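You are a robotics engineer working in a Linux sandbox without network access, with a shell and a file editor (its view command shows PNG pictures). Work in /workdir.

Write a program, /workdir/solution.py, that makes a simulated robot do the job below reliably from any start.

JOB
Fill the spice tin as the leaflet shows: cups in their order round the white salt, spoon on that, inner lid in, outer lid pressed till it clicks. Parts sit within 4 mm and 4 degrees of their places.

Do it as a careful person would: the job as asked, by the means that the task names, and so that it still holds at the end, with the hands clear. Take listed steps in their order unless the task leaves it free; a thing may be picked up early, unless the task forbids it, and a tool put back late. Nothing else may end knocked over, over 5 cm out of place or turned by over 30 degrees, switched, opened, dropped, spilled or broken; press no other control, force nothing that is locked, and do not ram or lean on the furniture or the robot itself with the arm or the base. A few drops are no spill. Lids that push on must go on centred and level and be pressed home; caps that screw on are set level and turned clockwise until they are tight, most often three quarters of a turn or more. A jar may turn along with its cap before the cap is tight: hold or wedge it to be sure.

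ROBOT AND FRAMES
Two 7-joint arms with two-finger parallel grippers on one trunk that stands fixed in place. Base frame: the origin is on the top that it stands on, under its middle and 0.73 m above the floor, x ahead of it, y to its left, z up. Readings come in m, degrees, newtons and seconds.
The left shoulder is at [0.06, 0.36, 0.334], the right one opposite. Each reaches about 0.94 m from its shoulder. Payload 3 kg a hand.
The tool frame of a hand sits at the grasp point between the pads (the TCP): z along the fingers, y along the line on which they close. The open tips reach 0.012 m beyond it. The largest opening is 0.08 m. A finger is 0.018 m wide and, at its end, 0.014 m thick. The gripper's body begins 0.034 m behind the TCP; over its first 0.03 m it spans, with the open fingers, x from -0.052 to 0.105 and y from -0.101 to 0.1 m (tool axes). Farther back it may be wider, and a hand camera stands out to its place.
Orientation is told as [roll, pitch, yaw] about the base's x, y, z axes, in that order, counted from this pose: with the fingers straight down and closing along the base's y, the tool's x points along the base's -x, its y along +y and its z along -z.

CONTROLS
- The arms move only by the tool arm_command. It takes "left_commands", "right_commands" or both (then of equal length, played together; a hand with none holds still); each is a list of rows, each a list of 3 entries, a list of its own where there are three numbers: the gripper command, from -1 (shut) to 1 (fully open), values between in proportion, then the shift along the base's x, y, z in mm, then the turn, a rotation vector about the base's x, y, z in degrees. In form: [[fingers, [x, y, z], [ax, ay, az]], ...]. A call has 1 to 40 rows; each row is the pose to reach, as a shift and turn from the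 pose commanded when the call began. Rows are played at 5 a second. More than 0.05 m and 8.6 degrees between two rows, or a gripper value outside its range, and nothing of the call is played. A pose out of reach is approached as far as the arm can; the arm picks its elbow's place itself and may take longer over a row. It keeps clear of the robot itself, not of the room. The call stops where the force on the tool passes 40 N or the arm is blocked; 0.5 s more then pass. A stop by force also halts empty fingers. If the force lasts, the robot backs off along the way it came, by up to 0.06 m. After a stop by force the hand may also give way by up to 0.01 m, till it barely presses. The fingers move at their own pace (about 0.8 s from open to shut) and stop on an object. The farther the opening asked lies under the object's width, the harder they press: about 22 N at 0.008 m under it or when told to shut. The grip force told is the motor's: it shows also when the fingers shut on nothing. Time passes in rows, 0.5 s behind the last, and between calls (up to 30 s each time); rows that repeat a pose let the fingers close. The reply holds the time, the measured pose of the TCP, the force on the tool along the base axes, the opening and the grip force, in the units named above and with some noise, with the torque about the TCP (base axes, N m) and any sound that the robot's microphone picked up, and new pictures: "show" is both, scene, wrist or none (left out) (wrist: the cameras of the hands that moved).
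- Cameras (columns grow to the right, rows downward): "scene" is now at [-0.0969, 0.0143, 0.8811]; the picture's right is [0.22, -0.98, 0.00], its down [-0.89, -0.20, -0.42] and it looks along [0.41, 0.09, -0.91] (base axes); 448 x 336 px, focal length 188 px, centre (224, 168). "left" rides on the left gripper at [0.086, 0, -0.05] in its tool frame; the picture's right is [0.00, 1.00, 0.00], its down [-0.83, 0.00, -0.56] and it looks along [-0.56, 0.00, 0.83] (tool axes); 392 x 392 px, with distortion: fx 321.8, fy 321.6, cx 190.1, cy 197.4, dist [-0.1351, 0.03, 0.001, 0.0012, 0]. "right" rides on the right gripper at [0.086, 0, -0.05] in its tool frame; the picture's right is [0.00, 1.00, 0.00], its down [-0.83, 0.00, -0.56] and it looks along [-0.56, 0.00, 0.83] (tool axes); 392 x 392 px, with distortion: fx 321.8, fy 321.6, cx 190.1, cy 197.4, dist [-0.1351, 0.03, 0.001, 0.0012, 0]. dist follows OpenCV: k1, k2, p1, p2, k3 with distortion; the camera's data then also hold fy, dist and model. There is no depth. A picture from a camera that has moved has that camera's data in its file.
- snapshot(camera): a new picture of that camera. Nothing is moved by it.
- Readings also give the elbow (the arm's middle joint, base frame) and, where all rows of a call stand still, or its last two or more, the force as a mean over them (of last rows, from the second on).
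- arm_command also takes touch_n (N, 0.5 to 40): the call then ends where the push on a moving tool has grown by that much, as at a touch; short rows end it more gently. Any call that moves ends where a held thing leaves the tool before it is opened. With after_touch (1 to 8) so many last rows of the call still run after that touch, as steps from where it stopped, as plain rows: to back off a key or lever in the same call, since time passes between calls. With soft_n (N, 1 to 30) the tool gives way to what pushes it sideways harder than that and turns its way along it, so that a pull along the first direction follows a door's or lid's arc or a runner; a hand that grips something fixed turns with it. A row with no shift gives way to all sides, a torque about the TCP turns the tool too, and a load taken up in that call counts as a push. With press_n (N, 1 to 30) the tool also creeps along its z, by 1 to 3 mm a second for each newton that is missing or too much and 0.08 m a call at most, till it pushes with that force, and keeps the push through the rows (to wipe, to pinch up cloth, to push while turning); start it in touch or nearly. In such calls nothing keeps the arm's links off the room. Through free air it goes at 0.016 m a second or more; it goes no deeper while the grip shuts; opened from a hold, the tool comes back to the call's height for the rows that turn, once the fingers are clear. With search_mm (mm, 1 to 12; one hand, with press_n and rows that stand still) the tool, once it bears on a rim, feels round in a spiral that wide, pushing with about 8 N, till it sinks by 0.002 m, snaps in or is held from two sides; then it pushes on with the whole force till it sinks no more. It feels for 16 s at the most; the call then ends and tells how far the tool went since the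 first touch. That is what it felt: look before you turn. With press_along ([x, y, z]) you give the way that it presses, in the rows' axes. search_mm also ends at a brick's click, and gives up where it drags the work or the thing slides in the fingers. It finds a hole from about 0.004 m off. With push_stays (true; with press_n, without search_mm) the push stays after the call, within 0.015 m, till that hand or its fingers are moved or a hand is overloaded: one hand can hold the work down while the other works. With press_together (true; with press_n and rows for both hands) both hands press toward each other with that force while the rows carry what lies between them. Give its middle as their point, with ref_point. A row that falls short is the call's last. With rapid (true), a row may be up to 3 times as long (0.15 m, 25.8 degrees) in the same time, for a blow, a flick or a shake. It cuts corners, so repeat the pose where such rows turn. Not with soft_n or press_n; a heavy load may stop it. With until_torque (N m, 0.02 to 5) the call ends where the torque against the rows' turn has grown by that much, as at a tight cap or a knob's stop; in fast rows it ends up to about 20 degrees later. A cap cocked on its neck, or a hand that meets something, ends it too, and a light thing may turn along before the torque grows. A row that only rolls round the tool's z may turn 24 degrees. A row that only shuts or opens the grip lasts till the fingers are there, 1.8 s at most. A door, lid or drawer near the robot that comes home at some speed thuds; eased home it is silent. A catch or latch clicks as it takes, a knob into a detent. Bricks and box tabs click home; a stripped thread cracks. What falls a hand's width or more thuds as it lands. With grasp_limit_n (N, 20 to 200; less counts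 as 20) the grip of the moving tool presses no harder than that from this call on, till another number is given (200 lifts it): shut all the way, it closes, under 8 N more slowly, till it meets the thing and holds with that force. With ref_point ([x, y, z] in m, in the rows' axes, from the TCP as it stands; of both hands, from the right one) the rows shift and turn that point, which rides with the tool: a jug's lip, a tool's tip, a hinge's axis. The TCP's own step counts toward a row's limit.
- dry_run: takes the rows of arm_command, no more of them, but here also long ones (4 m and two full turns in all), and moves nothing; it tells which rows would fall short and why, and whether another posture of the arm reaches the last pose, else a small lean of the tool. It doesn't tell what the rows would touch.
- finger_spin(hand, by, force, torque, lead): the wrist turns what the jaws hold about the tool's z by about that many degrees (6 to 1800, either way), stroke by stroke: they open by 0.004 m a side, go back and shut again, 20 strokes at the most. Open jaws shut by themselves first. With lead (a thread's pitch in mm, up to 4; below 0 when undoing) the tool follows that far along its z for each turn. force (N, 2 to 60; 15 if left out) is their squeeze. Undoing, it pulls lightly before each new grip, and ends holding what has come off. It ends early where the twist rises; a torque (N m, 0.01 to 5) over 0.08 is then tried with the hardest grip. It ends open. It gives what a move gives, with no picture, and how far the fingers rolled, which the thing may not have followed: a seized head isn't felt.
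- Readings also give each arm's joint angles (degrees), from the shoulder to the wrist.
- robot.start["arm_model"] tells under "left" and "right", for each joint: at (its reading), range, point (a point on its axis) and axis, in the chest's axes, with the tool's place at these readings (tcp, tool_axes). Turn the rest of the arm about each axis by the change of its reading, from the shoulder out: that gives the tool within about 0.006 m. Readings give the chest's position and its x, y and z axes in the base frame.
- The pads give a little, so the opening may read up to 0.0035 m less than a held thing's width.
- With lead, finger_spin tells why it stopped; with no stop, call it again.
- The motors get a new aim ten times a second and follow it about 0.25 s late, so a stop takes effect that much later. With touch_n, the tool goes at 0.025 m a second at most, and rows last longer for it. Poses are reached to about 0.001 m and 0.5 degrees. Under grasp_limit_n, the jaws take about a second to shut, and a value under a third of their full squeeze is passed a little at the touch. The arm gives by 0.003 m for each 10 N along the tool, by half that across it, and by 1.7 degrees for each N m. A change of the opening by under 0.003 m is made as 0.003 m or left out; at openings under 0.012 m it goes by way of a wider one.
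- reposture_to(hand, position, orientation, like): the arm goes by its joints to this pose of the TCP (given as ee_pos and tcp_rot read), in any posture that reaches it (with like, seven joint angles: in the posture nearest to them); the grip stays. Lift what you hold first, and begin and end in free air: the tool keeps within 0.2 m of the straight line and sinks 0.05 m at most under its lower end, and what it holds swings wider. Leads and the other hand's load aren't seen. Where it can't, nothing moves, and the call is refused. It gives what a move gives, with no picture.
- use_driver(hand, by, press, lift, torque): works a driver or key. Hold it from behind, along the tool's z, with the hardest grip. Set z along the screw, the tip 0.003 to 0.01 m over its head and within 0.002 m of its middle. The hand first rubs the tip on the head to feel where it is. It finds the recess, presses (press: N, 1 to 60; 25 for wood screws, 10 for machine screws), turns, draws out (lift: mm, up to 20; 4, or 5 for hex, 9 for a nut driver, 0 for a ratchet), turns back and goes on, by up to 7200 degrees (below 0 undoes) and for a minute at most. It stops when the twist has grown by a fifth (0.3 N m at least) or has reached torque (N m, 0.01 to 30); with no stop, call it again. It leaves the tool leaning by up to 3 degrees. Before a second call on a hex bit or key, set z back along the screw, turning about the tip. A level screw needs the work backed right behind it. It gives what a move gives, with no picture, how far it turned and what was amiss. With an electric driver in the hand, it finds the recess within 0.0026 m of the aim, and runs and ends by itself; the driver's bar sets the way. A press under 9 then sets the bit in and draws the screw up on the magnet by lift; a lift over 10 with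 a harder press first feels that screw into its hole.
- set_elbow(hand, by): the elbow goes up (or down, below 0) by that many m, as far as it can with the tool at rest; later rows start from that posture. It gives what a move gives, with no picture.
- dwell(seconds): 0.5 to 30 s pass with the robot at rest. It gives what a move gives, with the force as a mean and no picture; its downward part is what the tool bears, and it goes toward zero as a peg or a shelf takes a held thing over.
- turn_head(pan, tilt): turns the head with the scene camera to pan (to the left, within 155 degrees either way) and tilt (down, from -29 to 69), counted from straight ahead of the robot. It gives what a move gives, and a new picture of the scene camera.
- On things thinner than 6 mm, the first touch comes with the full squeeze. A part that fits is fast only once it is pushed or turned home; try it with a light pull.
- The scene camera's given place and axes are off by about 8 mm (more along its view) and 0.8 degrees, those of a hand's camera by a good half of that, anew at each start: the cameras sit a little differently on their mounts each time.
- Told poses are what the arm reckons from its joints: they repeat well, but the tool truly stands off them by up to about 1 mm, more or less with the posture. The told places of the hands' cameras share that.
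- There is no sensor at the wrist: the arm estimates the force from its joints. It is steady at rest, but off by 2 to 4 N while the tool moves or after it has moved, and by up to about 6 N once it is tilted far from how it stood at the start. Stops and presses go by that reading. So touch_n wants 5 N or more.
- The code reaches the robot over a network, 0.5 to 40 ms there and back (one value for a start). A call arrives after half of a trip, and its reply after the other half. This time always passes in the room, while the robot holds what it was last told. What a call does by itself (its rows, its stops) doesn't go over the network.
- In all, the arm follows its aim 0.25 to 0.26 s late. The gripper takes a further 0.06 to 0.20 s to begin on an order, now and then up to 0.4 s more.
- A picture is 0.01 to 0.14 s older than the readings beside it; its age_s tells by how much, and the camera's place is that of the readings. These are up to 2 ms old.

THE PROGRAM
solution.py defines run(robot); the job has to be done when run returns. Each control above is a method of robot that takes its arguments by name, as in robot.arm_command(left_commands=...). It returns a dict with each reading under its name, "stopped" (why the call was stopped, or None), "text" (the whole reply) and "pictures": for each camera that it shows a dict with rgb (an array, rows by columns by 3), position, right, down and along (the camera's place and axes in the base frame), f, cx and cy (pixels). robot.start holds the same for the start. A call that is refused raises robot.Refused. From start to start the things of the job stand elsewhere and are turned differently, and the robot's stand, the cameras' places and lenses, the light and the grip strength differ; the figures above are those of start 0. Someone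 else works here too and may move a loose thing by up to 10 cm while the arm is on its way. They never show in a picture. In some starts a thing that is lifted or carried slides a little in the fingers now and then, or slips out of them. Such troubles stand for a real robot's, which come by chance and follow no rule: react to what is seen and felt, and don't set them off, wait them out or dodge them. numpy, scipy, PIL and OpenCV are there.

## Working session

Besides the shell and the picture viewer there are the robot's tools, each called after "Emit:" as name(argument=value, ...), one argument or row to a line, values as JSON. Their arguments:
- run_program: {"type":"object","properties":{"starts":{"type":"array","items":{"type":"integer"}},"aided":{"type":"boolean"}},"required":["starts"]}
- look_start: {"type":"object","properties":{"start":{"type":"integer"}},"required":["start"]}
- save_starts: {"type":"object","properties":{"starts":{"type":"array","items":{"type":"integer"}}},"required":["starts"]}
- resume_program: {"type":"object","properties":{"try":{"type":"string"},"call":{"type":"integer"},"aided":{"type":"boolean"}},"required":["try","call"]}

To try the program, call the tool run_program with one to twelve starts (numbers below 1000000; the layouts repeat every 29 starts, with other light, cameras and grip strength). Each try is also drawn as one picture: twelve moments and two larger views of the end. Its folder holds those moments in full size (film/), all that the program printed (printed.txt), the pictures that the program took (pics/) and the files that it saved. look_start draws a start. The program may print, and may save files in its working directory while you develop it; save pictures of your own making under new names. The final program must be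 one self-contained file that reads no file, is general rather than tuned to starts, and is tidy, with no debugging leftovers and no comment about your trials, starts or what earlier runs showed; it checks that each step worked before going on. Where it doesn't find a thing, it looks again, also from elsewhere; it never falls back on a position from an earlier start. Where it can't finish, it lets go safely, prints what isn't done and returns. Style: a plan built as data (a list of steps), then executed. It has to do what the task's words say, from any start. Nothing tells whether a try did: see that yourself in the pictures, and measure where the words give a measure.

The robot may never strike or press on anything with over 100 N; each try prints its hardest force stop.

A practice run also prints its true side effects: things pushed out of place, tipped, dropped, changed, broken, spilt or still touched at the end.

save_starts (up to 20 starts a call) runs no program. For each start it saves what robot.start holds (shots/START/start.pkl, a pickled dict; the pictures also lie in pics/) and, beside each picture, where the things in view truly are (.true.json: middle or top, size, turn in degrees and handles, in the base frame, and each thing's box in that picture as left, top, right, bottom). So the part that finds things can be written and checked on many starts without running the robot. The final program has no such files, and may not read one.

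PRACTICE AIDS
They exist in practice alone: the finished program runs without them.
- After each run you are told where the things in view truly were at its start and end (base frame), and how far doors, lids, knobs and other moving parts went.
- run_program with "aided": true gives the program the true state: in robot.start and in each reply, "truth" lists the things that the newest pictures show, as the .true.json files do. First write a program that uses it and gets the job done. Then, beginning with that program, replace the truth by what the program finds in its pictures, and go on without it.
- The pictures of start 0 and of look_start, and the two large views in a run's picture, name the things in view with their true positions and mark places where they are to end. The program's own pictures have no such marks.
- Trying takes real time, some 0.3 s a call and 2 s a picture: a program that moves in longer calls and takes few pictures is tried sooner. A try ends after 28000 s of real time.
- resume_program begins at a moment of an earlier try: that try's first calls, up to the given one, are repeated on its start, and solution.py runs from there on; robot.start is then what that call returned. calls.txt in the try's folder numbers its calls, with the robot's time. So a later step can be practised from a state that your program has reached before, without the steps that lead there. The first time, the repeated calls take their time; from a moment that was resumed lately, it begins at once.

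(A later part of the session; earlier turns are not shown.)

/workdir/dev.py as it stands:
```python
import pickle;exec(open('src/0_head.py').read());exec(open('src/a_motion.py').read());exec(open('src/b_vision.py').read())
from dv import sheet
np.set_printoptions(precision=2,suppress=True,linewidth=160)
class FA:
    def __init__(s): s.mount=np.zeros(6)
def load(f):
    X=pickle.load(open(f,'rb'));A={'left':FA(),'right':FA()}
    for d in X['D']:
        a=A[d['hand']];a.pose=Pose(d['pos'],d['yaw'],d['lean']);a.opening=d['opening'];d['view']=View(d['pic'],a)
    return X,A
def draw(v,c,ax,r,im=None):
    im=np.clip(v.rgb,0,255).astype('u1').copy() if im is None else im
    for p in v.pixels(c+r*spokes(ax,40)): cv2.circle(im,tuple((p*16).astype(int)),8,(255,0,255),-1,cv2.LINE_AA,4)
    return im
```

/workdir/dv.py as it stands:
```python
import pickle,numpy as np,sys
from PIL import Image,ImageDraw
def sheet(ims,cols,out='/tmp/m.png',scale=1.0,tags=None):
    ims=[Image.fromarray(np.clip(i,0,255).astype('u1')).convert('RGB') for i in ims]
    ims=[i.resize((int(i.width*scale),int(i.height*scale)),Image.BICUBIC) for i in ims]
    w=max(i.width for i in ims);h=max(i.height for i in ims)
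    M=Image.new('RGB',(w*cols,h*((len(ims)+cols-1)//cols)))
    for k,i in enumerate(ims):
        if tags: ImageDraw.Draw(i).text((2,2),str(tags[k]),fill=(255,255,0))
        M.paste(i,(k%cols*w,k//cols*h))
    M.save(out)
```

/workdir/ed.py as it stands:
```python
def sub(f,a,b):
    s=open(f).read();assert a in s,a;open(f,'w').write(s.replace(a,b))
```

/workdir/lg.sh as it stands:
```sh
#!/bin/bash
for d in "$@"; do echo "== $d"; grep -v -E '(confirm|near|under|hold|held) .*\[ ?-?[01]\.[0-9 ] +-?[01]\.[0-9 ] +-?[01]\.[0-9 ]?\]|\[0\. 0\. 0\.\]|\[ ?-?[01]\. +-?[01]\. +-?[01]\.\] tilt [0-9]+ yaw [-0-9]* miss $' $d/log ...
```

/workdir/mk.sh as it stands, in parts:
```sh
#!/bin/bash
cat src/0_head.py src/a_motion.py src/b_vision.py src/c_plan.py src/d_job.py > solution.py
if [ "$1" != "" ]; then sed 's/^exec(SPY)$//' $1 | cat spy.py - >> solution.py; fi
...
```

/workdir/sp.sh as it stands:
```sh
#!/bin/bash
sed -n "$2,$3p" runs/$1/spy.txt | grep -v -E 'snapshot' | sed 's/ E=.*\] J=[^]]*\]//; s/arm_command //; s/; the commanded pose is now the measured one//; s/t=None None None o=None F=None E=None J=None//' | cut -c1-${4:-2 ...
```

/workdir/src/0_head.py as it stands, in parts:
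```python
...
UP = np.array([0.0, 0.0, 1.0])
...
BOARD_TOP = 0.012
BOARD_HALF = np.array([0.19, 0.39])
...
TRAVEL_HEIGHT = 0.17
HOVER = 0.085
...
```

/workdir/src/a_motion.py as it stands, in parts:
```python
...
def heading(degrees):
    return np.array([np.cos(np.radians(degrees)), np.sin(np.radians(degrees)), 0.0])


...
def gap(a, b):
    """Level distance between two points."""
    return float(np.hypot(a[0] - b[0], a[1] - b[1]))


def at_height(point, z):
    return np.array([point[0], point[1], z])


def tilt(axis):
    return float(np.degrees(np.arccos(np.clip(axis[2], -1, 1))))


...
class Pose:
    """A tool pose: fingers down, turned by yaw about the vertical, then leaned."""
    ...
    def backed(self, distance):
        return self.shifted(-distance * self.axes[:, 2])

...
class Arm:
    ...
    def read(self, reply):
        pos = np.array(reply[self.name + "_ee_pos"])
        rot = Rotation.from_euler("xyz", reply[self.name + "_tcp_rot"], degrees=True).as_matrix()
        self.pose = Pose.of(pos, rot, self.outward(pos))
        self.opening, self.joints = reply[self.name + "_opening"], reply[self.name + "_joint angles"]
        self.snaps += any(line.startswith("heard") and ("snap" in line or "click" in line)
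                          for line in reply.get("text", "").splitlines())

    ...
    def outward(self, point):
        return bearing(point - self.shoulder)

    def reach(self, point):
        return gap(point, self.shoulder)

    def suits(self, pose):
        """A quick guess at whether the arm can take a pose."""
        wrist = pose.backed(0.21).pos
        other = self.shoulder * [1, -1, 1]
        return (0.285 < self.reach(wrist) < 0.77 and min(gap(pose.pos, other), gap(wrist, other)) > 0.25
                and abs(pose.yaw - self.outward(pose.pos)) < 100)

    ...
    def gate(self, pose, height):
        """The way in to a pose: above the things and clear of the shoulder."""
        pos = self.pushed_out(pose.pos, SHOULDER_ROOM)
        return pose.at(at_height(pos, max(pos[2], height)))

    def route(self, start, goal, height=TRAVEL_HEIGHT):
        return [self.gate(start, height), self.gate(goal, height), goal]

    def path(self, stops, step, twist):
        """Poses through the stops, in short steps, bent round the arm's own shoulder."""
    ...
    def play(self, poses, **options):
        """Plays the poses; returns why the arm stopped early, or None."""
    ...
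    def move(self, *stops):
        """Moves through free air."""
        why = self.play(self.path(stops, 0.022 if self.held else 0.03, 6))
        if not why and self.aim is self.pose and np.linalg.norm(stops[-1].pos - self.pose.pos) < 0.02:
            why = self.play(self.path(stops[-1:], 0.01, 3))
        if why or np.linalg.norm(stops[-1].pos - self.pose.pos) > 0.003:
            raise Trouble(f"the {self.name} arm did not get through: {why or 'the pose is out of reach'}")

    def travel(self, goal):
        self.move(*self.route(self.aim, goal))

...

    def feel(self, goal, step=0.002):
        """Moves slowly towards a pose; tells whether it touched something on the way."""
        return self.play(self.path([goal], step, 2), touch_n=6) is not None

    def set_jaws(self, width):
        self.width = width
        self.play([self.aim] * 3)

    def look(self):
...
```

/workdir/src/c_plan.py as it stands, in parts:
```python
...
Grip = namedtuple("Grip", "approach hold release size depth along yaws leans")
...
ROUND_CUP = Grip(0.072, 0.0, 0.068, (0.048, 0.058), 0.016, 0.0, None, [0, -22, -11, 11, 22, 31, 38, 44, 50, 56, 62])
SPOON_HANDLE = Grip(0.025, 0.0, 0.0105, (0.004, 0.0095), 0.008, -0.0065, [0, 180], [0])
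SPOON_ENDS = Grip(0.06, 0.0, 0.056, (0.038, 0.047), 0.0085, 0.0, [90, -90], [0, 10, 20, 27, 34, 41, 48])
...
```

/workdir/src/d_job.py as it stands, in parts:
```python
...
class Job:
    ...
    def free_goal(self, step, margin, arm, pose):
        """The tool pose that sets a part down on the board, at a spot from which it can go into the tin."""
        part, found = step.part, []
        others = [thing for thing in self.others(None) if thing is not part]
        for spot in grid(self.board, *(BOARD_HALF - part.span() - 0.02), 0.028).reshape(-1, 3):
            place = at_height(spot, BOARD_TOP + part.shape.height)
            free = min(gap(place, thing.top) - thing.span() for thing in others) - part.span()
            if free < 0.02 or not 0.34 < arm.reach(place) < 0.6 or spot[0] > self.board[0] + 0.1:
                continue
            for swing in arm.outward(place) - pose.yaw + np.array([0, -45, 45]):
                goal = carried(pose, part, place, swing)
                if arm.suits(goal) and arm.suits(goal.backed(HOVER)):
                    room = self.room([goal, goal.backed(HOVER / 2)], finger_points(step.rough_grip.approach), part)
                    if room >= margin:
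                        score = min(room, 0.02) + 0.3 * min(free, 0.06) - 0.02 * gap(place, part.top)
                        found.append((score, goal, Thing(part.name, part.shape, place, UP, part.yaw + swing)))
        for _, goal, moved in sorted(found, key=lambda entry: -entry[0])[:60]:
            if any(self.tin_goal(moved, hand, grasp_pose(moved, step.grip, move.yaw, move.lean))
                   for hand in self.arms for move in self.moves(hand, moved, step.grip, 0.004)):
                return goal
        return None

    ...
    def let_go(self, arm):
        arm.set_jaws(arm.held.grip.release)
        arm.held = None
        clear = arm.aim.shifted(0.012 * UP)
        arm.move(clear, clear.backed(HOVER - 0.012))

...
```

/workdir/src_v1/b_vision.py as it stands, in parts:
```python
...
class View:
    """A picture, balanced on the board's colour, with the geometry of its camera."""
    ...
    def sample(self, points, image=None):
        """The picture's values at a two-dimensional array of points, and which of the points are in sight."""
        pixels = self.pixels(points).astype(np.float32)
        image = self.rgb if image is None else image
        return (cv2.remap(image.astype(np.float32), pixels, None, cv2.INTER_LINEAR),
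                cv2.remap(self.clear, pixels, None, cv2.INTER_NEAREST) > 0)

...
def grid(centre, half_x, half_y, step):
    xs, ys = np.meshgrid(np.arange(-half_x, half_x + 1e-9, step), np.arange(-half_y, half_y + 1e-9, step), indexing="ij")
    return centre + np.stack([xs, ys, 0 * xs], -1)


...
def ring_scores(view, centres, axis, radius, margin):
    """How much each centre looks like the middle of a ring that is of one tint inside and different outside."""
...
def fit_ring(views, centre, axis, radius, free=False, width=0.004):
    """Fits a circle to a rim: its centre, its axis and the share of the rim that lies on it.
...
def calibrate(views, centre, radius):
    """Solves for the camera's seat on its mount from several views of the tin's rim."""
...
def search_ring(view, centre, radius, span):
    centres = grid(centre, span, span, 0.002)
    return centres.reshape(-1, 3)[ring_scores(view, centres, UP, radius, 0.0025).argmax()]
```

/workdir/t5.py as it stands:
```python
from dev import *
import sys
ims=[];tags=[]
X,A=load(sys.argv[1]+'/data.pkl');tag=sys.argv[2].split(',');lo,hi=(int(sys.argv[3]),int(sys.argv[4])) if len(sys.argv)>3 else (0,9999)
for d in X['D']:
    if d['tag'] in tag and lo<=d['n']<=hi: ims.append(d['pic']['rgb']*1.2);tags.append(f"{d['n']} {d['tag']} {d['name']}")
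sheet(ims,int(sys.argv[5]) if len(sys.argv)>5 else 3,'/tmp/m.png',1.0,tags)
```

```bash
cd /workdir && grep -n "out of reach" runs/027_start44/spy.txt | head -3 | cut -c1-600; ./lg.sh runs/027_start{44,41,1,18} | sed 's/TAKE [a-z ]* left yaw [-0-9]* lean 0;//g' | cut -c1-1500
```

```text
228:228 arm_command left {} t=373.6 [0.419, 0.331, 0.1841] [0.2, -11.4, -29.3] o=0.068 F=[-1.9, -0.5, 2.1] E=[0.161, 0.3177, 0.6418] J=[69.5, 10.2, -76.6, 139.2, -148.7, -32.7, 118.9] left hand out of reach, approached as far as the arm can: row 9 (row 9: joint 6, 7 at its end (1 is at the shoulder); short by 0.005 m and 4.0 degrees)
235:235 arm_command left {} t=374.8 [0.419, 0.3311, 0.1828] [0.2, -11.4, -28.8] o=0.0799 F=[-0.7, 0.6, 2.4] E=[0.1622, 0.3169, 0.6411] J=[69.3, 10.3, -76.4, 139.3, -148.4, -32.5, 119.1] left hand out of reach, approached as far as the arm can: row 2 (row 2: joint 6, 7 at its end (1 is at the shoulder); short by 0.004 m and 4.0 degrees)
242:242 arm_command left {} t=375.7 [0.4181, 0.3303, 0.1828] [0.2, -11.4, -27.9] o=0.0799 F=[0.6, 0.8, 1.1] E=[0.1609, 0.3159, 0.642] J=[70.9, 10.5, -78.0, 139.6, -148.0, -32.4, 119.8] left hand out of reach, approached as far as the arm can: row 2 (row 2: joint 6, 7 at its end (1 is at the shoulder); short by 0.004 m and 4.0 degrees)
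== runs/027_start44
TAKE turmeric left yaw -2 lean 22;78 again turmeric left [-0.1 -0.4 -0.5] miss [-0.5 -1.   0. ];97 again nigella left [-0.5  0.2 -0.1] miss [-0.3 -0.1  0. ];117 again chilli left [ 0.5  0.4 -0.2] miss [ 0.2 -0.1  0. ];TAKE fennel left yaw -66 lean 11;155 again fennel left [ 0.9  0.2 -0.1] miss [ 0.5 -0.   0. ];174 again rock salt left [-0.2 -1.   0. ] miss [ 0.2 -0.9  0. ];TAKE salt left yaw -38 lean 50;210 again salt left [ 0.6  0.6 -0.4] miss [1. 0. 0.];TAKE cumin left yaw 81 lean -22;no survey [0.4  0.39 0.29];no survey [0.4  0.26 0.29];no survey [0.4  0.13 0.29];no survey [ 4.00000000e-01 -8.67361738e-18  2.90000000e-01];no survey [ 0.41 -0.06  0.29];no survey [ 0.29 -0.08  0.29];no survey [0.4  0.39 0.29];no survey [0.4  0.26 0.29];no survey [0.4  0.13 0.29];no survey [ 4.00000000e-01 -8.67361738e-18  2.90000000e-01];no survey [ 0.41 -0.06  0.29];no survey [ 0.29 -0.08  0.29];no survey [0.4  0.39 0.29];no survey [0.4  0.26 0.29];no survey [0.4  0.13 0.29];no survey [ 4.00000000e-01 -8.67361738e-18  2.90000000e-01];no survey [ 0.41 -0.06  0.29];no survey [ 0.29 -0.08  0.29];no survey [0.4  0.39 0.29];no survey [0.4  0.26 0.29];no survey [0.4  0.13 0.29];no survey [ 4.00000000e-01 -8.67361738e-18  2.90000000e-01];no survey [ 0.41 -0.06  0.29];no survey [ 0.29 -0.08  0.29];
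== runs/027_start41
81 again turmeric left [-0.3  0.2 -0. ] miss [-0.5  0.   0. ];101 again nigella left [-0.5 -0.  -0. ] miss [-0.3 -0.1  0. ];120 again chilli left [-0.8  0.1  0.1] miss [-0.8 -0.1  0. ];140 again fennel left [-0.6 -0.2  0.1] miss [-0.5 -1.   0. ];TAKE rock salt left yaw -84 lean 22;177 again rock salt left [-0.2  0.2  0.3] miss [0.2 1.1 0. ];TAKE cumin left yaw -63 lean 22;214 again cumin left [ 0.3  0.3 -0.1] miss [0.7 0.1 0. ];TAKE spoon left yaw 0 lean 20;246 held spoon left [ 0.2 -0.6 -2.1] yaw 90 ;253 again spoon left [-2.1  0.2  0.1] yaw 88 miss [-2.  2.  0.];275 again inner lid left [ 0.2 -0.   0. ] miss [1.  0.  0.5];TAKE outer lid right yaw -3 lean 35;312 held outer lid right [ 0.7  4.9 -0.3] tilt 12 ;321 again outer lid right [-0.4 -0.6  0.2] miss [-2.  -2.  -0.5];
== runs/027_start1
61 again salt left [ 0.7  0.2 -0. ] miss [1. 0. 0.];TAKE turmeric left yaw -4 lean 22;97 again turmeric left [ 0.2 -0.7  0. ] miss [ 0.5 -1.   0. ];116 again nigella left [-0.4 -0.2  0.1] miss [-0.2 -0.1  0. ];135 again chilli left [0.7 0.2 0. ] miss [ 0.3 -0.1  0. ];154 again fennel left [ 0.2 -0.3 -0.2] miss [0.5 0.  0. ];173 again rock salt left [-0.4  0.4 -0.1] miss [-0.7  0.1  0. ];TAKE cumin left yaw -61 lean 22;217 again cumin left [0.3 0.9 0.1] miss [-0.2  1.1  0. ];TAKE spoon left yaw 0 lean 20;256 again spoon left [-0.5 -0.8  0.5] yaw 106 miss [-1.  0.  0.];294 again spoon left [0.1 0.2 0.3] yaw 90 miss [0. 1. 0.];TAKE inner lid right yaw 7 lean 0;338 again inner lid right [-0.3  0.1  0.1] miss [0.  0.  0.5];TAKE outer lid right yaw -12 lean 28;363 again outer lid right [-0.1 -0.  -0.1] miss [ 0.   0.  -0.5];
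== runs/027_start18
61 again salt left [-0.  -0.2 -0.2] miss [ 0. -1.  0.];81 again turmeric left [-0.7 -0.   0.2] miss [-0.5  0.   0. ];TAKE nigella left yaw 10 lean 11;118 again nigella left [ 0.6 -0.2 -0. ] miss [ 0.7 -0.1  0. ];138 again chilli left [ 0.5 -0.8 -0. ] miss [ 0.2 -0.1  0. ];158 again fennel left [-0.4  0.1  0.2] miss [-0.5  0.   0. ];TAKE rock salt left yaw -27 lean 22;194 again rock salt left [ 0.6  0.3 -0.2] miss [0.2 0.1 0. ];TAKE cumin left yaw -43 lean 50;230 again cumin left [ 0.8 -0.  -0.2] miss [0.7 0.1 0. ];TAKE spoon left yaw -1 lean 34;269 again spoon left [-0.  -2.2 -0.1] yaw 85 miss [ 0. -1.  0.];333 again spoon left [-0.  -0.8  0.1] yaw 90 miss [0. 1. 0.];355 again inner lid left [ 0.2 -0.2 -0.2] miss [0.  0.  0.5];TAKE outer lid right yaw 45 lean 20;402 again outer lid right [-0.6  0.2  0.3] miss [ 0.   0.  -0.5];
```

```bash
cd /workdir && sed -n 211,229p runs/027_start44/spy.txt | grep -v snapshot | sed 's/ F=.*J=/ J=/' | cut -c1-220; echo; ./sp.sh 027_start41 308 322 200; echo;  ./sp.sh 027_start1 236 257 170; ./sp.sh 027_start18 248 300 170
```

```text
211 arm_command left {} t=340.5 [0.4435, 0.4031, 0.1993] [0.0, -0.3, 5.9] o=0.0122 J=[-4.6, -15.0, -1.9, 157.5, -0.9, 37.1, 0.2] 
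212 dry_run left {} t=None None None o=None J=None every row is in reach
213 arm_command left {} t=345.1 [0.439, 0.3994, 0.1267] [-2.9, -2.4, 81.5] o=0.0724 J=[-17.2, -3.7, 11.6, 162.0, -2.6, 18.3, 78.3] 
215 arm_command left {'touch_n': 6} t=347.6 [0.4409, 0.4018, 0.0823] [-2.9, -2.4, 81.4] o=0.0724 J=[-17.3, 6.4, 8.7, 160.5, -13.5, 10.0, 86.0] 
217 arm_command left {'touch_n': 6} t=352.3 [0.4437, 0.4019, 0.0421] [-2.9, -2.3, 81.4] o=0.0724 J=[-10.4, 15.6, -0.1, 157.8, -21.9, 3.3, 92.7] 
218 arm_command left {} t=353.6 [0.4438, 0.4023, 0.0421] [-3.0, -2.3, 81.7] o=0.0533 J=[-10.3, 15.6, -0.2, 157.8, -21.8, 3.3, 92.8] 
220 arm_command left {} t=355.1 [0.4417, 0.4014, 0.102] [-2.9, -2.3, 81.7] o=0.0533 J=[-17.9, 2.1, 10.7, 161.0, -7.9, 13.6, 82.0] 
221 arm_command left {} t=361.2 [0.4274, 0.3198, 0.0779] [0.0, -22.4, -52.0] o=0.0533 J=[-48.9, 24.9, 34.9, 141.8, -142.6, -11.6, 74.1] 
223 arm_command left {'touch_n': 6} t=364.3 [0.4281, 0.319, 0.053] [0.0, -22.4, -52.0] o=0.0533 J=[-49.5, 30.1, 34.7, 141.0, -143.1, -7.7, 72.0] 
224 arm_command left {'touch_n': 6} t=366.7 [0.4277, 0.3197, 0.0476] [0.0, -22.4, -52.0] o=0.0533 J=[-49.8, 31.2, 34.7, 140.9, -143.2, -6.9, 71.4] stopped in row 10 (left hand): the force on the tool changed by as much a
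225 arm_command left {} t=368.1 [0.4277, 0.3197, 0.0475] [0.0, -22.4, -52.0] o=0.068 J=[-49.8, 31.2, 34.7, 140.9, -143.2, -6.9, 71.4] 
226 arm_command left {} t=369.4 [0.4102, 0.3415, 0.1275] [0.0, -22.4, -52.0] o=0.068 J=[-54.3, 13.7, 36.2, 145.7, -139.5, -20.4, 70.9] 
228 arm_command left {} t=373.6 [0.419, 0.331, 0.1841] [0.2, -11.4, -29.3] o=0.068 J=[69.5, 10.2, -76.6, 139.2, -148.7, -32.7, 118.9] left hand out of reach, approached as far as the arm can: row 9 (row 9: joint 6, 7 at 
229 dry_run left {} t=None None None o=None J=None left hand would fall short: row 2, 3, 4 (row 2: joint 6, 7 at its end (1 is at the shoulder); short by 0.061 m and 29.0 degrees; another posture of the arm reaches the l

308 right {} t=488.6 [0.235, -0.3226, 0.0431] [-0.2, 35.0, -3.2] o=0.0314 F=[1.3, -1.3, -0.3] 
310 right {} t=489.9 [0.2518, -0.3236, 0.0974] [-0.3, 35.0, -3.2] o=0.0314 F=[0.9, 0.3, -1.4] 
311 right {} t=493.9 [0.341, -0.1178, 0.129] [-0.2, 34.9, 40.5] o=0.0314 F=[1.2, 0.2, 0.8] 
314 right {} t=494.7 [0.341, -0.1178, 0.1282] [-0.2, 34.9, 40.5] o=0.0314 F=[0.7, 0.8, 0.9] 
315 right {'touch_n': 6} t=496.2 [0.3419, -0.1171, 0.1257] [-0.3, 35.1, 40.4] o=0.0314 F=[1.5, 1.4, -2.0] stopped in row 5 (right hand): the force on the tool changed by as much as was asked; the comm
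316 right {'press_n': 12, 'press_along': [0, 0, -1]} t=498.7 [0.3436, -0.1153, 0.1178] [-0.3, 35.1, 40.9] o=0.0314 F=[6.4, 4.1, 5.3] 
317 right {'press_n': 20, 'press_along': [0, 0, -1]} t=501.3 [0.3391, -0.1191, 0.1029] [-0.2, 35.1, 41.0] o=0.0314 F=[-10.1, -6.7, 18.2] heard: snap
318 right {} t=503.9 [0.339, -0.1193, 0.1028] [-0.2, 35.0, 41.0] o=0.0462 F=[-1.6, 1.4, 3.2] 
319 right {} t=505.2 [0.3714, -0.0897, 0.1704] [-0.2, 35.0, 41.0] o=0.0462 F=[-1.9, 0.7, 0.4] 
320 right {} t=505.9 [0.3713, -0.0911, 0.1745] [-0.2, 35.0, 40.9] o=0.0462 F=[0.0, -0.5, -0.4] 
322 dry_run right {}  every row is in reach

236 left {} t=372.6 [0.3038, 0.0737, 0.1088] [0.1, 20.0, -49.7] o=0.0558 F=[0.9, 0.5, 0.0] 
238 left {} t=374.7 [0.2884, 0.0934, 0.1999] [0.2, 0.0, -49.4] o=0.0558 F=[-1.7, 1.6, 0.4] 
239 dry_run left {}  every row is in reach
240 left {} t=379.3 [0.2839, 0.0897, 0.1117] [0.0, 0.2, -139.9] o=0.0248 F=[-0.2, 0.7, 0.5] 
242 left {'touch_n': 6} t=381.9 [0.2836, 0.089, 0.066] [0.1, 0.2, -139.8] o=0.0248 F=[-0.3, 1.7, 0.2] 
244 left {'touch_n': 6} t=386.6 [0.2832, 0.0891, 0.0259] [0.1, 0.2, -139.8] o=0.0248 F=[-0.2, 0.8, 0.5] 
245 left {} t=388.1 [0.2832, 0.0891, 0.0258] [0.1, 0.2, -139.8] o=0.007 F=[-0.2, 0.7, 0.3] 
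247 left {} t=389.6 [0.283, 0.0891, 0.0856] [0.0, 0.2, -139.8] o=0.007 F=[-1.7, 2.6, 0.7] 
248 left {} t=392.9 [0.346, -0.1249, 0.1117] [-0.3, -0.1, -89.9] o=0.007 F=[-1.3, 1.4, 0.6] 
251 left {} t=393.7 [0.3463, -0.1247, 0.1117] [-0.1, 0.4, -89.9] o=0.007 F=[-2.2, 0.8, 0.5] 
252 left {'touch_n': 6} t=400.1 [0.3455, -0.1248, 0.0547] [-0.1, 0.4, -89.9] o=0.007 F=[-0.2, 1.3, 0.9] 
253 left {'touch_n': 6} t=402.8 [0.3454, -0.1254, 0.0493] [-0.1, 0.4, -89.9] o=0.007 F=[-0.2, 2.1, 1.8] stopped in row 11 (left hand): the force on the tool changed by as
254 left {} t=403.9 [0.3459, -0.1248, 0.0494] [-0.1, 0.4, -89.9] o=0.0088 F=[-0.5, 1.5, 0.6] 
255 left {} t=405.7 [0.3459, -0.1251, 0.1344] [0.2, 0.0, -89.8] o=0.011 F=[-0.4, -0.6, -1.1] 
257 dry_run left {}  every row is in reach
248 left {} t=400.2 [0.413, 0.3859, 0.0283] [0.0, 33.8, 4.3] o=0.056 F=[0.6, 1.4, 0.1] 
249 left {} t=401.5 [0.453, 0.3885, 0.1009] [0.0, 33.8, 4.3] o=0.056 F=[0.5, 1.3, -2.1] 
251 left {} t=404.1 [0.4129, 0.3868, 0.1996] [-0.2, 0.0, 4.6] o=0.056 F=[0.4, 0.1, -0.4] 
252 dry_run left {}  every row is in reach
253 left {} t=408.8 [0.4139, 0.3797, 0.1113] [-0.4, 0.2, -85.8] o=0.0248 F=[-0.4, -0.4, -0.4] 
255 left {'touch_n': 6} t=411.3 [0.4132, 0.38, 0.0653] [-0.4, 0.2, -85.6] o=0.0248 F=[0.2, -0.4, 0.7] 
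257 left {'touch_n': 6} t=416.0 [0.414, 0.3796, 0.0257] [-0.4, 0.2, -85.7] o=0.0248 F=[-0.1, 0.2, -0.6] 
258 left {} t=417.5 [0.414, 0.3796, 0.0257] [-0.4, 0.2, -85.7] o=0.0072 F=[-0.3, 0.2, -0.6] 
260 left {} t=418.8 [0.4131, 0.3797, 0.0859] [-0.4, 0.2, -85.7] o=0.0072 F=[0.1, 0.6, -1.2] 
261 left {} t=423.2 [0.3347, 0.059, 0.1119] [-0.1, 0.2, -89.8] o=0.0072 F=[0.7, 1.3, -0.2] 
264 left {} t=423.9 [0.3348, 0.0592, 0.1118] [-0.6, 0.1, -89.8] o=0.0072 F=[0.6, 0.8, 0.0] 
265 left {'touch_n': 6} t=430.2 [0.3344, 0.0591, 0.0544] [-0.6, 0.1, -89.8] o=0.0072 F=[-0.5, -0.7, 0.5] 
266 left {'touch_n': 6} t=432.6 [0.3346, 0.0588, 0.0498] [-0.6, 0.1, -89.8] o=0.0072 F=[0.8, -0.4, -0.2] stopped in row 10 (left hand): the force on the tool changed by a
267 left {} t=434.4 [0.3346, 0.0589, 0.0497] [-0.6, 0.1, -89.4] o=0.0128 F=[0.6, -0.5, -0.7] 
268 left {} t=435.8 [0.3354, 0.059, 0.135] [-0.5, 0.0, -89.7] o=0.0104 F=[-0.1, -0.8, -0.4] 
270 dry_run left {}  every row is in reach
271 left {} t=441.4 [0.4001, 0.4617, 0.2899] [0.0, 40.3, 0.2] o=0.08 F=[0.8, 0.7, -1.0] 
273 dry_run left {}  every row is in reach
274 left {} t=443.3 [0.3997, 0.3311, 0.2895] [0.1, 40.3, 0.1] o=0.08 F=[1.3, 0.3, -0.3] 
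276 dry_run left {}  every row is in reach
277 left {} t=445.2 [0.4001, 0.2009, 0.2894] [0.1, 40.3, 0.1] o=0.08 F=[1.0, 2.0, -0.9] 
279 dry_run left {}  every row is in reach
280 left {} t=447.1 [0.3998, 0.0713, 0.2899] [0.1, 40.3, 0.1] o=0.08 F=[1.1, 1.5, -0.2] 
282 dry_run left {}  every row is in reach
283 left {} t=451.9 [0.4106, 0.0113, 0.2901] [0.0, 0.1, -69.9] o=0.08 F=[0.2, 0.8, -0.8] 
285 dry_run left {}  every row is in reach
286 left {} t=453.9 [0.2898, -0.0085, 0.2899] [0.0, 0.1, -94.7] o=0.08 F=[1.0, 0.0, -0.8] 
288 left {} t=456.4 [0.3348, 0.0629, 0.1997] [-0.1, 0.2, -46.8] o=0.08 F=[0.6, -0.8, -0.8] 
289 reposture_to left {'hand': 'left', 'position': [0.335, 0.063, 0.2], 'orientation': [0, 0, np.float64(-47.20182904960529)], 'like': [np.float64(47.20182904960529), -12
290 dry_run left {}  every row is in reach
291 left {} t=461.3 [0.3351, 0.0565, 0.1341] [0.0, -0.1, -95.2] o=0.0108 F=[0.1, -0.1, -1.2] 
293 left {'touch_n': 6} t=463.9 [0.3353, 0.0565, 0.0893] [0.0, -0.1, -95.1] o=0.0108 F=[-0.8, 0.2, 0.3] 
295 left {'touch_n': 6} t=467.4 [0.3352, 0.0555, 0.0655] [0.0, -0.1, -95.1] o=0.0108 F=[-0.2, 1.3, 0.0] stopped in row 15 (left hand): the force on the tool changed by as
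296 left {} t=468.5 [0.3344, 0.0565, 0.1508] [0.0, -0.1, -95.1] o=0.0108 F=[0.0, -0.5, -1.2] 
297 dry_run left {}  every row is in reach
298 left {} t=474.0 [0.3995, 0.4622, 0.2903] [-0.1, 39.8, -0.2] o=0.0796 F=[1.9, 0.6, -2.1] 
300 dry_run left {}  every row is in reach
```

```bash
cd /workdir && for d in runs/02[5-7]*; do echo -n "$d: "; grep -E "(hold|held|again) spoon" $d/log.txt | tail -n 6 | grep -B2 "again.*miss \[" | sed 's/spoon left//; s/tilt 0//; s/miss $//' | tr '\n' ';' | cut -c1-330; echo; done
```

```text
runs/025_start29: 
runs/025_start31: 264 hold  [0. 1. 0.]  yaw 90 ;269 held  [-0.4 -1.  -3.2]  yaw 90 ;276 again  [ 0.5 -0.6 -0.6]  yaw 91 miss [0. 0. 0.];

runs/025_start32: 337 hold  [0. 0. 0.]  yaw 89 ;342 held  [ 0.8  0.3 -0.1]  yaw 90 ;349 again  [ 1.3 -0.7  0.3]  yaw 90 miss [1. 0. 0.];

runs/025_start33: 263 hold  [0. 0. 0.]  yaw 90 ;268 held  [-0.5  0.2 -0.4]  yaw 90 ;275 again  [-0.8  0.7  0. ]  yaw 90 miss [0. 2. 0.];

runs/025_start34: 327 hold  [-1.  0.  0.]  yaw 90 ;332 held  [0.9 0.7 0.8]  yaw 90 ;339 again  [0.5 0.4 0.3]  yaw 89 miss [0. 2. 0.];

runs/025_start35: 342 hold  [0. 0. 0.]  yaw 89 ;347 held  [0.4 0.5 0.6]  yaw 90 ;354 again  [-1.  -0.2 -0.2]  yaw 88 miss [-1.  1.  0.];

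runs/025_start36: 276 hold  [0. 0. 0.]  yaw 90 ;281 held  [-0.3  0.3  0.1]  yaw 90 ;288 again  [ 0.1 -0.2  0.5]  yaw 90 miss [0. 0. 0.];

runs/025_start37: 444 hold  [-1.  0.  0.]  yaw 90 ;449 held  [ 0.8 -0.  -0.1]  yaw 90 ;456 again  [1.1 0.3 0.3]  yaw 90 miss [1. 1. 0.];

runs/025_start38: 283 hold  [-1.  0. -0.]  yaw 90 ;288 held  [0.6 0.2 0.7]  yaw 90 ;295 again  [0.7 0.5 0.4]  yaw 91 miss [1. 1. 0.];

runs/025_start39: 284 hold  [-1.  0.  0.]  yaw 90 ;289 held  [ 0.1 -0.3 -0.2]  yaw 90 ;296 again  [ 0.5 -0.   0.3]  yaw 91 miss [0. 1. 0.];

runs/026_start40: 2317 hold  [0. 0. 0.]  yaw 93 ;2320 held  [-0.1  0.2 -0.2]  yaw 90 ;2327 again  [-1.1  1.2  0.2]  yaw 91 miss [0. 2. 0.];

runs/026_start41: 242 hold  [0. 0. 0.]  yaw 90 ;245 held  [-0.1 -0.2 -2.8] tilt 4 yaw 90 ;285 again  [ 1.6 -0.2 -2.8]  yaw 91 miss [ 2. -1.  0.];

runs/026_start42: 277 hold  [0. 0. 0.]  yaw 90 ;280 held  [ 0.  -0.3 -0. ]  yaw 90 ;287 again  [-1.3  0.   0.2]  yaw 90 miss [-1.  2.  0.];

runs/026_start43: 257 hold  [1. 0. 0.]  yaw 90 ;260 held  [-0.3 -1.   0.2]  yaw 90 ;267 again  [-0.1 -0.7  0.4]  yaw 90 miss [0. 0. 0.];

runs/026_start44: 
runs/026_start46: 
runs/026_start49: 263 hold  [ 0.  0. -0.]  yaw 91 ;266 held  [-0.5 -0.6  0.7]  yaw 90 ;273 again  [ 0.1 -0.7  0.4]  yaw 89 miss [0. 1. 0.];

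runs/026_start66: 281 hold  [-1.  0.  0.]  yaw 90 ;284 held  [ 0.3 -0.6  0.1]  yaw 90 ;291 again  [-0. -0. -0.]  yaw 90 miss [0. 1. 0.];

runs/027_start1: 246 hold  [-1.  0.  0.]  yaw 40 ;249 held  [-0.1 -0.3  0.1]  yaw 90 ;256 again  [-0.5 -0.8  0.5]  yaw 106 miss [-1.  0.  0.];284 hold  [1. 0. 0.]  yaw 106 ;287 held  [-0.6 -0.4  0.6]  yaw 90 ;294 again  [0.1 0.2 0.3]  yaw 90 miss [0. 1. 0.];

runs/027_start16: 296 hold  [-1.  0.  0.]  yaw 33 ;299 held  [ 0.4 -0.3  0.3]  yaw 90 ;306 again  [0.6 0.9 0.2]  yaw 90 miss [0. 2. 0.];

runs/027_start18: 259 hold  [1. 0. 0.]  yaw 95 ;262 held  [-0.2 -0.4 -0.2]  yaw 90 ;269 again  [-0.  -2.2 -0.1]  yaw 85 miss [ 0. -1.  0.];323 hold  [0. 1. 0.]  yaw 85 ;326 held  [-0.  -0.1  0.2]  yaw 90 ;333 again  [-0.  -0.8  0.1]  yaw 90 miss [0. 1. 0.];

runs/027_start19: 258 hold  [0. 0. 0.]  yaw 75 ;261 held  [-0.5  0.1 -0.2]  yaw 90 ;268 again  [-0.8 -1.1  0.1]  yaw 90 miss [-1.  0.  0.];

runs/027_start40: 268 hold  [-1. -1.  0.]  yaw 101 ;271 held  [0.1 0.4 0.3]  yaw 90 ;278 again  [-0.1  0.8  0.1]  yaw 90 miss [0. 2. 0.];

runs/027_start41: 243 hold  [0. 1. 0.]  yaw 40 ;246 held  [ 0.2 -0.6 -2.1]  yaw 90 ;253 again  [-2.1  0.2  0.1]  yaw 88 miss [-2.  2.  0.];

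runs/027_start44: 
runs/027_start46: 294 hold  [0. 0. 0.]  yaw 91 ;297 held  [-0.3  0.1 -0.4]  yaw 90 ;304 again  [-0.7  0.5 -0.1]  yaw 89 miss [0. 2. 0.];
```

```bash
cd /workdir && python3 t5.py runs/027_start1 near,hold,held,again,confirm 241 257 3
```

```text
(no output)
```

View /tmp/m.png

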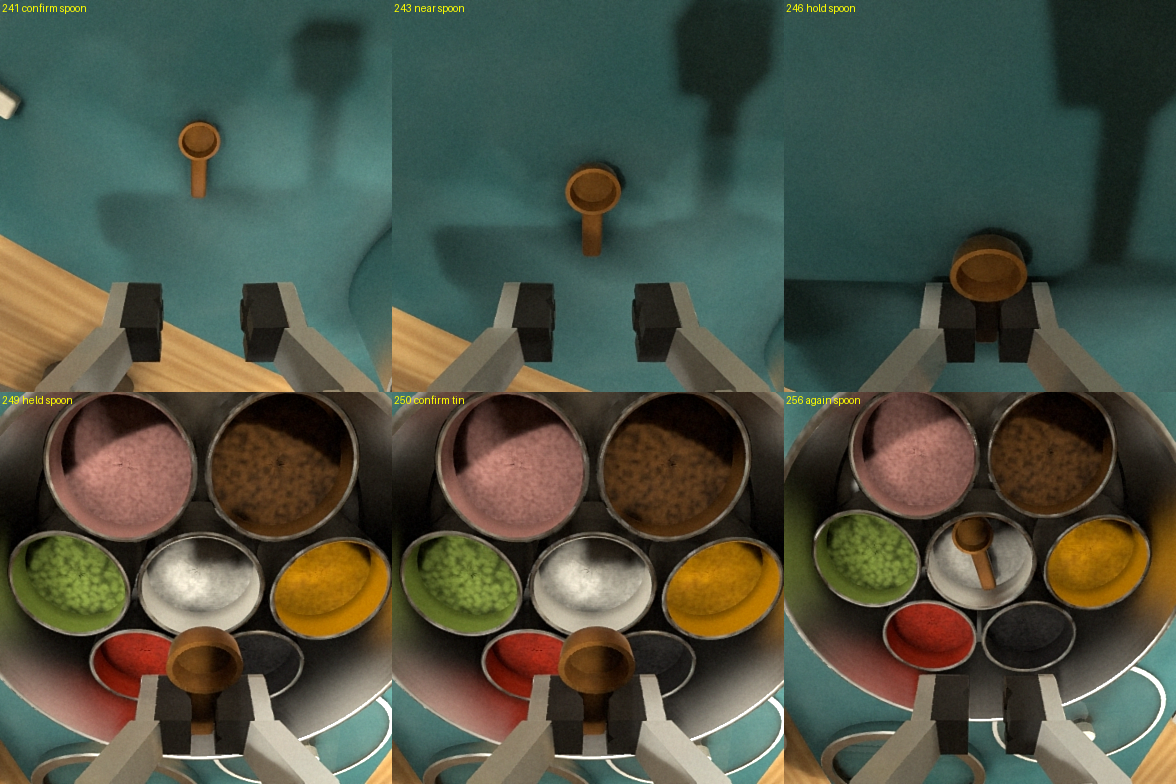

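```bash
cd /workdir && cat > /tmp/p.py <<'E'
from ed import sub
f='src/a_motion.py'
sub(f,'''        self.width = width
        self.play([self.aim] * 3)
''','''        """Opens or shuts the jaws, and waits till they stand still."""
        self.width = width
        for rows in (4, 1, 1, 1):
            before = self.opening
            self.play([self.aim] * rows)
            if rows == 1 and abs(self.opening - before) < 0.0004:
                break
''')
sub(f,'''        return (0.285 < self.reach(wrist) < 0.77 and min(gap(pose.pos, other), gap(wrist, other)) > 0.25
                and abs(pose.yaw - self.outward(pose.pos)) < 100)''','''        return (max(0.285, self.reach(pose.pos) - 0.03) < self.reach(wrist) < 0.77
                and min(gap(pose.pos, other), gap(wrist, other)) > 0.25 and abs(pose.yaw - self.outward(pose.pos)) < 100)''')
s=open(f).read();a=s.index('    def travel');b=s.index('    def feel')
s=s[:a]+'''    def untwist(self):
        """Brings the empty arm into its plainest posture, high over where it stands."""
        yaw = self.outward(self.aim.pos)
        pose = self.gate(Pose(self.aim.pos, yaw), 0.2)
        like = [self.sense * yaw, self.joints[1], 0, self.joints[3], 0, abs(self.joints[5]), 0]
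        self.read(self.robot.reposture_to(hand=self.name, position=pose.pos.tolist(), orientation=[0, 0, yaw], like=like))
        self.aim = self.pose

    def travel(self, goal):
        if abs(self.joints[4]) > 100:
            self.move(self.gate(self.aim, TRAVEL_HEIGHT))
            self.untwist()
        self.move(*self.route(self.aim, goal))

    def stand_over(self, point):
        """Goes high over a point and untwists the shoulder, which winds up as the arm goes to and fro."""
        yaw = self.outward(point)
        pose = self.gate(Pose(self.shoulder * [1, 1, 0] + min(self.reach(point), 0.6) * heading(yaw), yaw), 0.2)
        if np.linalg.norm(pose.pos - self.aim.pos) > 0.02:
            self.travel(pose)
        if abs(self.joints[2]) > 15:
            self.untwist()

'''+s[b:];open(f,'w').write(s)
f='src/d_job.py'
sub(f,'np.array([0, -45, 45]):\n                goal','np.array([0, -45, 45, -85, 85]):\n                goal')
sub(f,'- 0.02 * gap(place, part.top)','- 0.02 * gap(place, part.top) - 0.00003 * abs(swing)')
sub(f,'''        arm.move(clear, clear.backed(HOVER - 0.012))''','''        arm.play(arm.path([clear], 0.004, 2))
        arm.move(clear.backed(HOVER - 0.012))''')
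sub('src/c_plan.py','Grip(0.025, 0.0, 0.0105,','Grip(0.025, 0.0, 0.0115,')
E
PYTHONPATH=. python3 /tmp/p.py; ./mk.sh aided.py; python3 - <<'E'
from dev import *
ims=[];tags=[]
for r in ['027_start1','027_start18','027_start19','027_start40','027_start46','025_start33']:
    X=pickle.load(open(f'runs/{r}/data.pkl','rb'));ims.append(X['start']['rgb']);tags.append(r)
sheet(ims,3,tags=tags)
E
```

```text
(no output)
```

View /tmp/m.png

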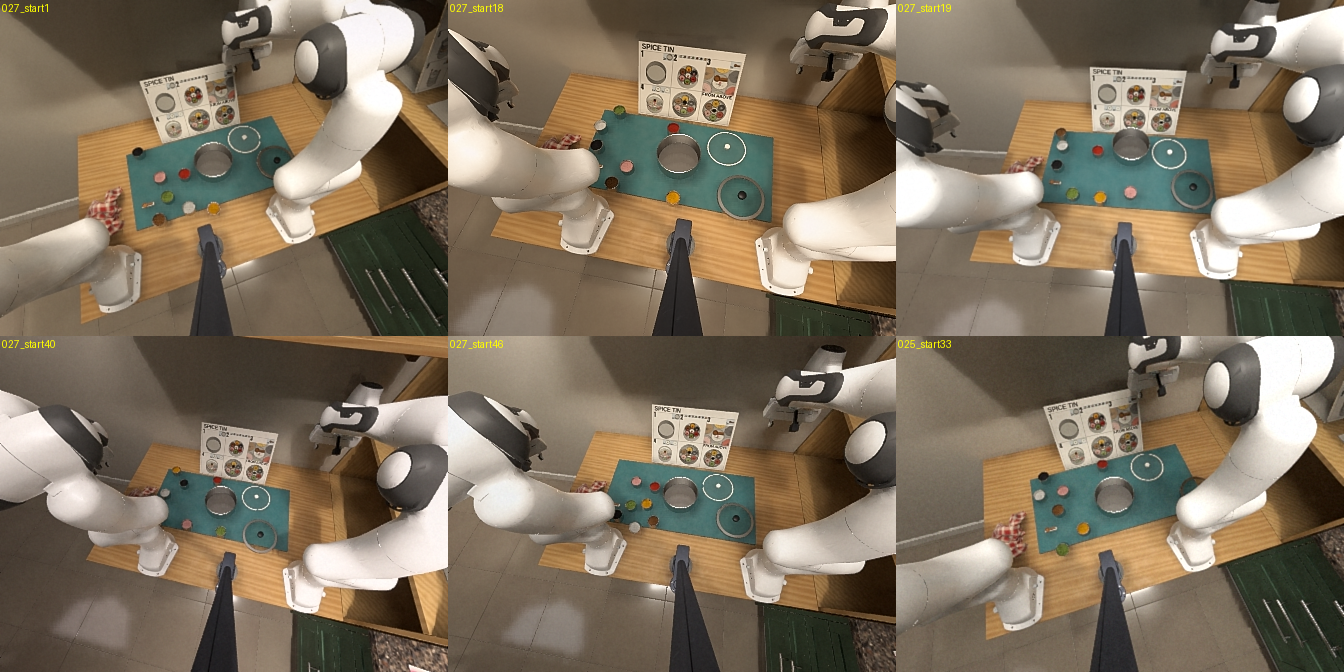

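```bash
cd /workdir && cat >> src/b_vision.py <<'E'
def find_board(views):
    """The middle of the board: where a rectangle of its size covers the most teal."""
    points = grid(np.array([0.35, 0, BOARD_TOP]), 0.4, 0.75, 0.005)
    teal = np.max([np.multiply(*view.sample(points, view.teal)) for view in views], axis=0)
    cover = cv2.blur(teal, tuple(int(side) + 1 for side in BOARD_HALF[::-1] / 0.0025), borderType=cv2.BORDER_CONSTANT)
    return points[cover > 0.997 * cover.max()].mean(0) if cover.max() > 0.3 else None


def ring_peaks(views, centres, radius, margin, count):
    """The best ring centres on a level grid, as (score, centre, view), from each view."""
    peaks = []
    for view in views:
        scores = np.zeros(centres.shape[:2])
        pixels = view.pixels(centres)
        inside = ((pixels > 0) & (pixels < view.clear.shape[::-1])).all(-1)
        if inside.any():
            scores[inside] = ring_scores(view, centres[inside], UP, radius, margin)
        tops = np.argwhere((scores == maximum_filter(scores, 9)) & (scores > 0.2))
        peaks += sorted(((scores[i, j], centres[i, j], view) for i, j in tops), key=lambda peak: -peak[0])[:count]
    return sorted(peaks, key=lambda peak: -peak[0])


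E
cat >> dev.py <<'E'
import glob,os,time
RUNS=[os.path.dirname(p) for p in sorted(glob.glob('runs/02[2-9]_start*/data.pkl')+glob.glob('runs/03*_start*/data.pkl')) if '026_start40' not in p and '023' not in p and '024' not in p]
def T0(X):
    s=[d for d in X['D'] if d['tag']=='survey'][:6];return s,s[-1]['truth']
E
cat > v1.py <<'E'
from dev import *
from multiprocessing import Pool
def one(r):
    X,A=load(r+'/data.pkl');S,T=T0(X);t=time.time()
    b=find_board([View(X['start'])]);b2=find_board([d['view'] for d in S]);tb=np.array(T['teal styling board']['centre']) if 'teal styling board' in T else b2
    tt=np.array(T['spice tin']['centre'])
    P=ring_peaks([d['view'] for d in S],grid(at_height(b2,0.081),0.2,0.24,0.003),0.087,0.003,2)
    good=[p[0] for p in P if gap(p[1],tt)<0.012];bad=[p[0] for p in P if gap(p[1],tt)>0.03]
    out=f"{r[5:]:12s} {(b-tb)[:2]*1000} {(b2-tb)[:2]*1000} tin {np.array(good)} bad {np.array(bad[:1])} {(P[0][1]-tt)[:2]*1000}"
    M={}
    for h in A:
        V=[d['view'] for d in X['D'] if d['tag']=='calib' and d['hand']==h]
        if V:
            c=calibrate(V,P[0][1],0.087);M[h]=c[0]
            out+=f" {h[0]}{len(V)} {c[1]:.2f}"+(f" {(P[0][1]-tt)[:2]*1000+c[2][6:8]}" if c[0] is not None else '')
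    pickle.dump(M,open(r+'/mount.pkl','wb'))
    return out+f" {time.time()-t:.1f}s"
np.set_printoptions(precision=1)
for o in Pool(2).imap(one,RUNS): print(o,flush=True)
E
OMP_NUM_THREADS=1 python3 v1.py
```

```text
022_start16  [ 14.5 -12.5] [-1.  4.] tin [1.  0.8 0.7 0.7] bad [0.4] [-4.  1.] l6 0.55 [-0.4  0. ] r6 0.47 [-0.6  0.5] 0.9s
022_start6   [ -3.5 -13. ] [1.5 3.4] tin [0.9 0.7 0.7 0.7] bad [0.4] [1.5 0.4] l6 0.52 [1.4 0.1] 0.7s
022_start8   [9.  7.5] [-1.   2.5] tin [0.9 0.7 0.7 0.7] bad [0.4] [-1.  -3.5] l6 0.56 [1.  0.3] 0.7s
025_start29  [-1. -5.] [ 4.  -2.5] tin [0.9 0.8 0.7 0.7] bad [0.5] [ 7.  -2.5] l6 0.52 [1.1 0.4] 0.6s
025_start31  [-8. -2.] [-0.5  8. ] tin [1.  0.8 0.7 0.7] bad [0.5] [-3.5  3. ] l6 0.50 [ 0.7 -0. ] r6 inf 0.9s
025_start32  [ 3.6 10.7] [-3.5 10. ] tin [0.9 0.7 0.7 0.6] bad [0.4] [-6.5  1. ] l6 0.66 [ 0.5 -0.4] 0.6s
025_start33  [ 10.7 -13.3] [ 1.5 -2.5] tin [0.9 0.9] bad [0.4] [ 3.5 -4.5] l6 0.49 [ 0.9 -0.1] r6 0.61 [-0.2 -0.4] 1.0s
025_start34  [24.8  6.7] [ 5.7 -3.3] tin [0.7 0.6] bad [0.5] [12.7  1.7] l6 0.48 [1.  0.1] 0.6s
025_start35  [3.5 8.8] [ 1.5 -0.5] tin [1.  0.7 0.7 0.7] bad [0.4] [ 1.5 -0.5] l6 0.54 [1.7 1.5] 0.7s
025_start36  [-6.  0.] [-3.5 -2.5] tin [1.  0.8 0.7 0.7] bad [0.5] [ 1.5 -8.5] l6 0.49 [0.8 0.2] r6 0.45 [ 0.2 -1. ] 0.9s
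025_start37  [ -1. -15.] [-1.  0.] tin [0.9 0.7 0.7 0.7] bad [0.4] [-1. -3.] l6 0.43 [1.3 0.2] 0.6s
025_start38  [-10.7  -6.9] [-3.5  6. ] tin [0.9 0.8 0.7 0.7] bad [0.4] [-5.5 -1. ] l6 0.48 [ 0.4 -0.4] 0.6s
025_start39  [1.5 7.5] [ 1.5 -2.5] tin [1. 1.] bad [0.4] [ 4.5 -0.5] l6 0.51 [1.6 0.2] r6 0.46 [ 0.8 -1.5] 0.8s
026_start41  [-4. -9.] [-3.5  3. ] tin [0.9 0.8 0.7 0.7] bad [0.5] [2.5 3. ] l6 0.48 [0.3 0.5] 0.7s
026_start42  [25.7 -1.7] [-3.5 -2.5] tin [0.9 0.9] bad [0.4] [-0.5 -5.5] l6 0.38 [0.2 0.3] 0.6s
026_start43  [11.1 10.6] [-6. 10.] tin [0.9 0.8 0.4] bad [0.4] [-10.   1.] l6 inf 0.7s
026_start44  [-1.  13.5] [2.5 6. ] tin [0.9 0.8 0.7 0.7] bad [0.5] [2.5 3. ] l6 0.53 [0.7 0.1] 0.6s
026_start46  [ -9.9 -16.5] [3.  0.5] tin [0.9 0.7 0.7 0.7] bad [0.4] [ 3.  -2.5] l6 0.34 [ 0.9 -0.5] 0.5s
026_start49  [ 0.8 -5. ] [0. 2.] tin [0.9 0.9 0.8] bad [0.5] [3. 2.] l6 0.58 [-0.2  1.1] r6 0.40 [-1.4 -0.6] 0.8s
026_start66  [ 7.6 -1.8] [1.5 0. ] tin [1.  0.7 0.7 0.7] bad [0.4] [1.5 0. ] l6 0.56 [1.5 0.7] 0.6s
027_start1   [-11.    9.1] [-3.5  7.5] tin [0.9 0.8 0.7 0.7] bad [0.4] [-6.5  7.5] l6 0.49 [-0.1  1.2] r6 0.37 [1.3 0.2] 0.8s
027_start16  [ 14. -11.] [-1.3  2.5] tin [1.  0.8 0.7 0.7] bad [0.4] [-4.3 -0.5] l6 0.61 [-0.6 -0.1] r6 0.42 [-0.4 -0.2] 0.9s
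027_start18  [15.  -3.6] [-2.5 -1.5] tin [1.  0.8 0.7 0.7] bad [0.4] [-2.5 -4.5] l6 0.50 [0.4 0. ] r6 inf 0.9s
027_start19  [-11.5  -9.5] [-4.  3.] tin [0.8 0.7 0.7 0.4] bad [0.5] [-3. -3.] l6 0.55 [1.1 1.1] r6 0.62 [ 0.3 -1.3] 1.0s
027_start40  [-27.    3.5] [1.3 2.7] tin [0.9 0.7 0.7 0.7] bad [0.4] [5.3 1.7] l6 0.52 [ 0.7 -0.3] 0.6s
027_start41  [-4. -9.] [-3.5  3. ] tin [0.9 0.8 0.7 0.7] bad [0.5] [2.5 3. ] l6 0.46 [0.3 0.7] r6 0.46 [ 0.2 -1. ] 0.9s
027_start44  [-1.  13.5] [2.5 6. ] tin [0.9 0.8 0.7 0.7] bad [0.4] [2.5 3. ] l6 0.49 [0.5 0.3] 0.7s
027_start46  [ -9.9 -16.5] [3.  0.5] tin [0.9 0.7 0.7 0.7] bad [0.4] [3.  3.5] l6 0.36 [ 1.1 -0.5] r6 0.51 [ 0.3 -1.2] 0.9s
```

```bash
cd /workdir && cat > v2.py <<'E'
from dev import *
ims=[];tags=[]
for r,h in(('025_start31','right'),('026_start43','left'),('027_start18','right')):
    X,A=load(f'runs/{r}/data.pkl');S,T=T0(X);c=at_height(T['spice tin']['centre'],0.081)
    for d in X['D']:
        if d['tag']=='calib' and d['hand']==h:
            v=d['view'];f=search_ring(v,c,0.087,0.03);m,ax,sh=fit_ring([v],f,UP,0.087,free=True,width=0.006)
            ims.append(draw(v,m,ax,0.087));tags.append(f'{r} {sh:.2f} {((f-c)*1000).round()} {tilt(ax):.1f}')
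sheet(ims,6,scale=0.62,tags=tags)
E
python3 v2.py
```

```text
(no output)
```

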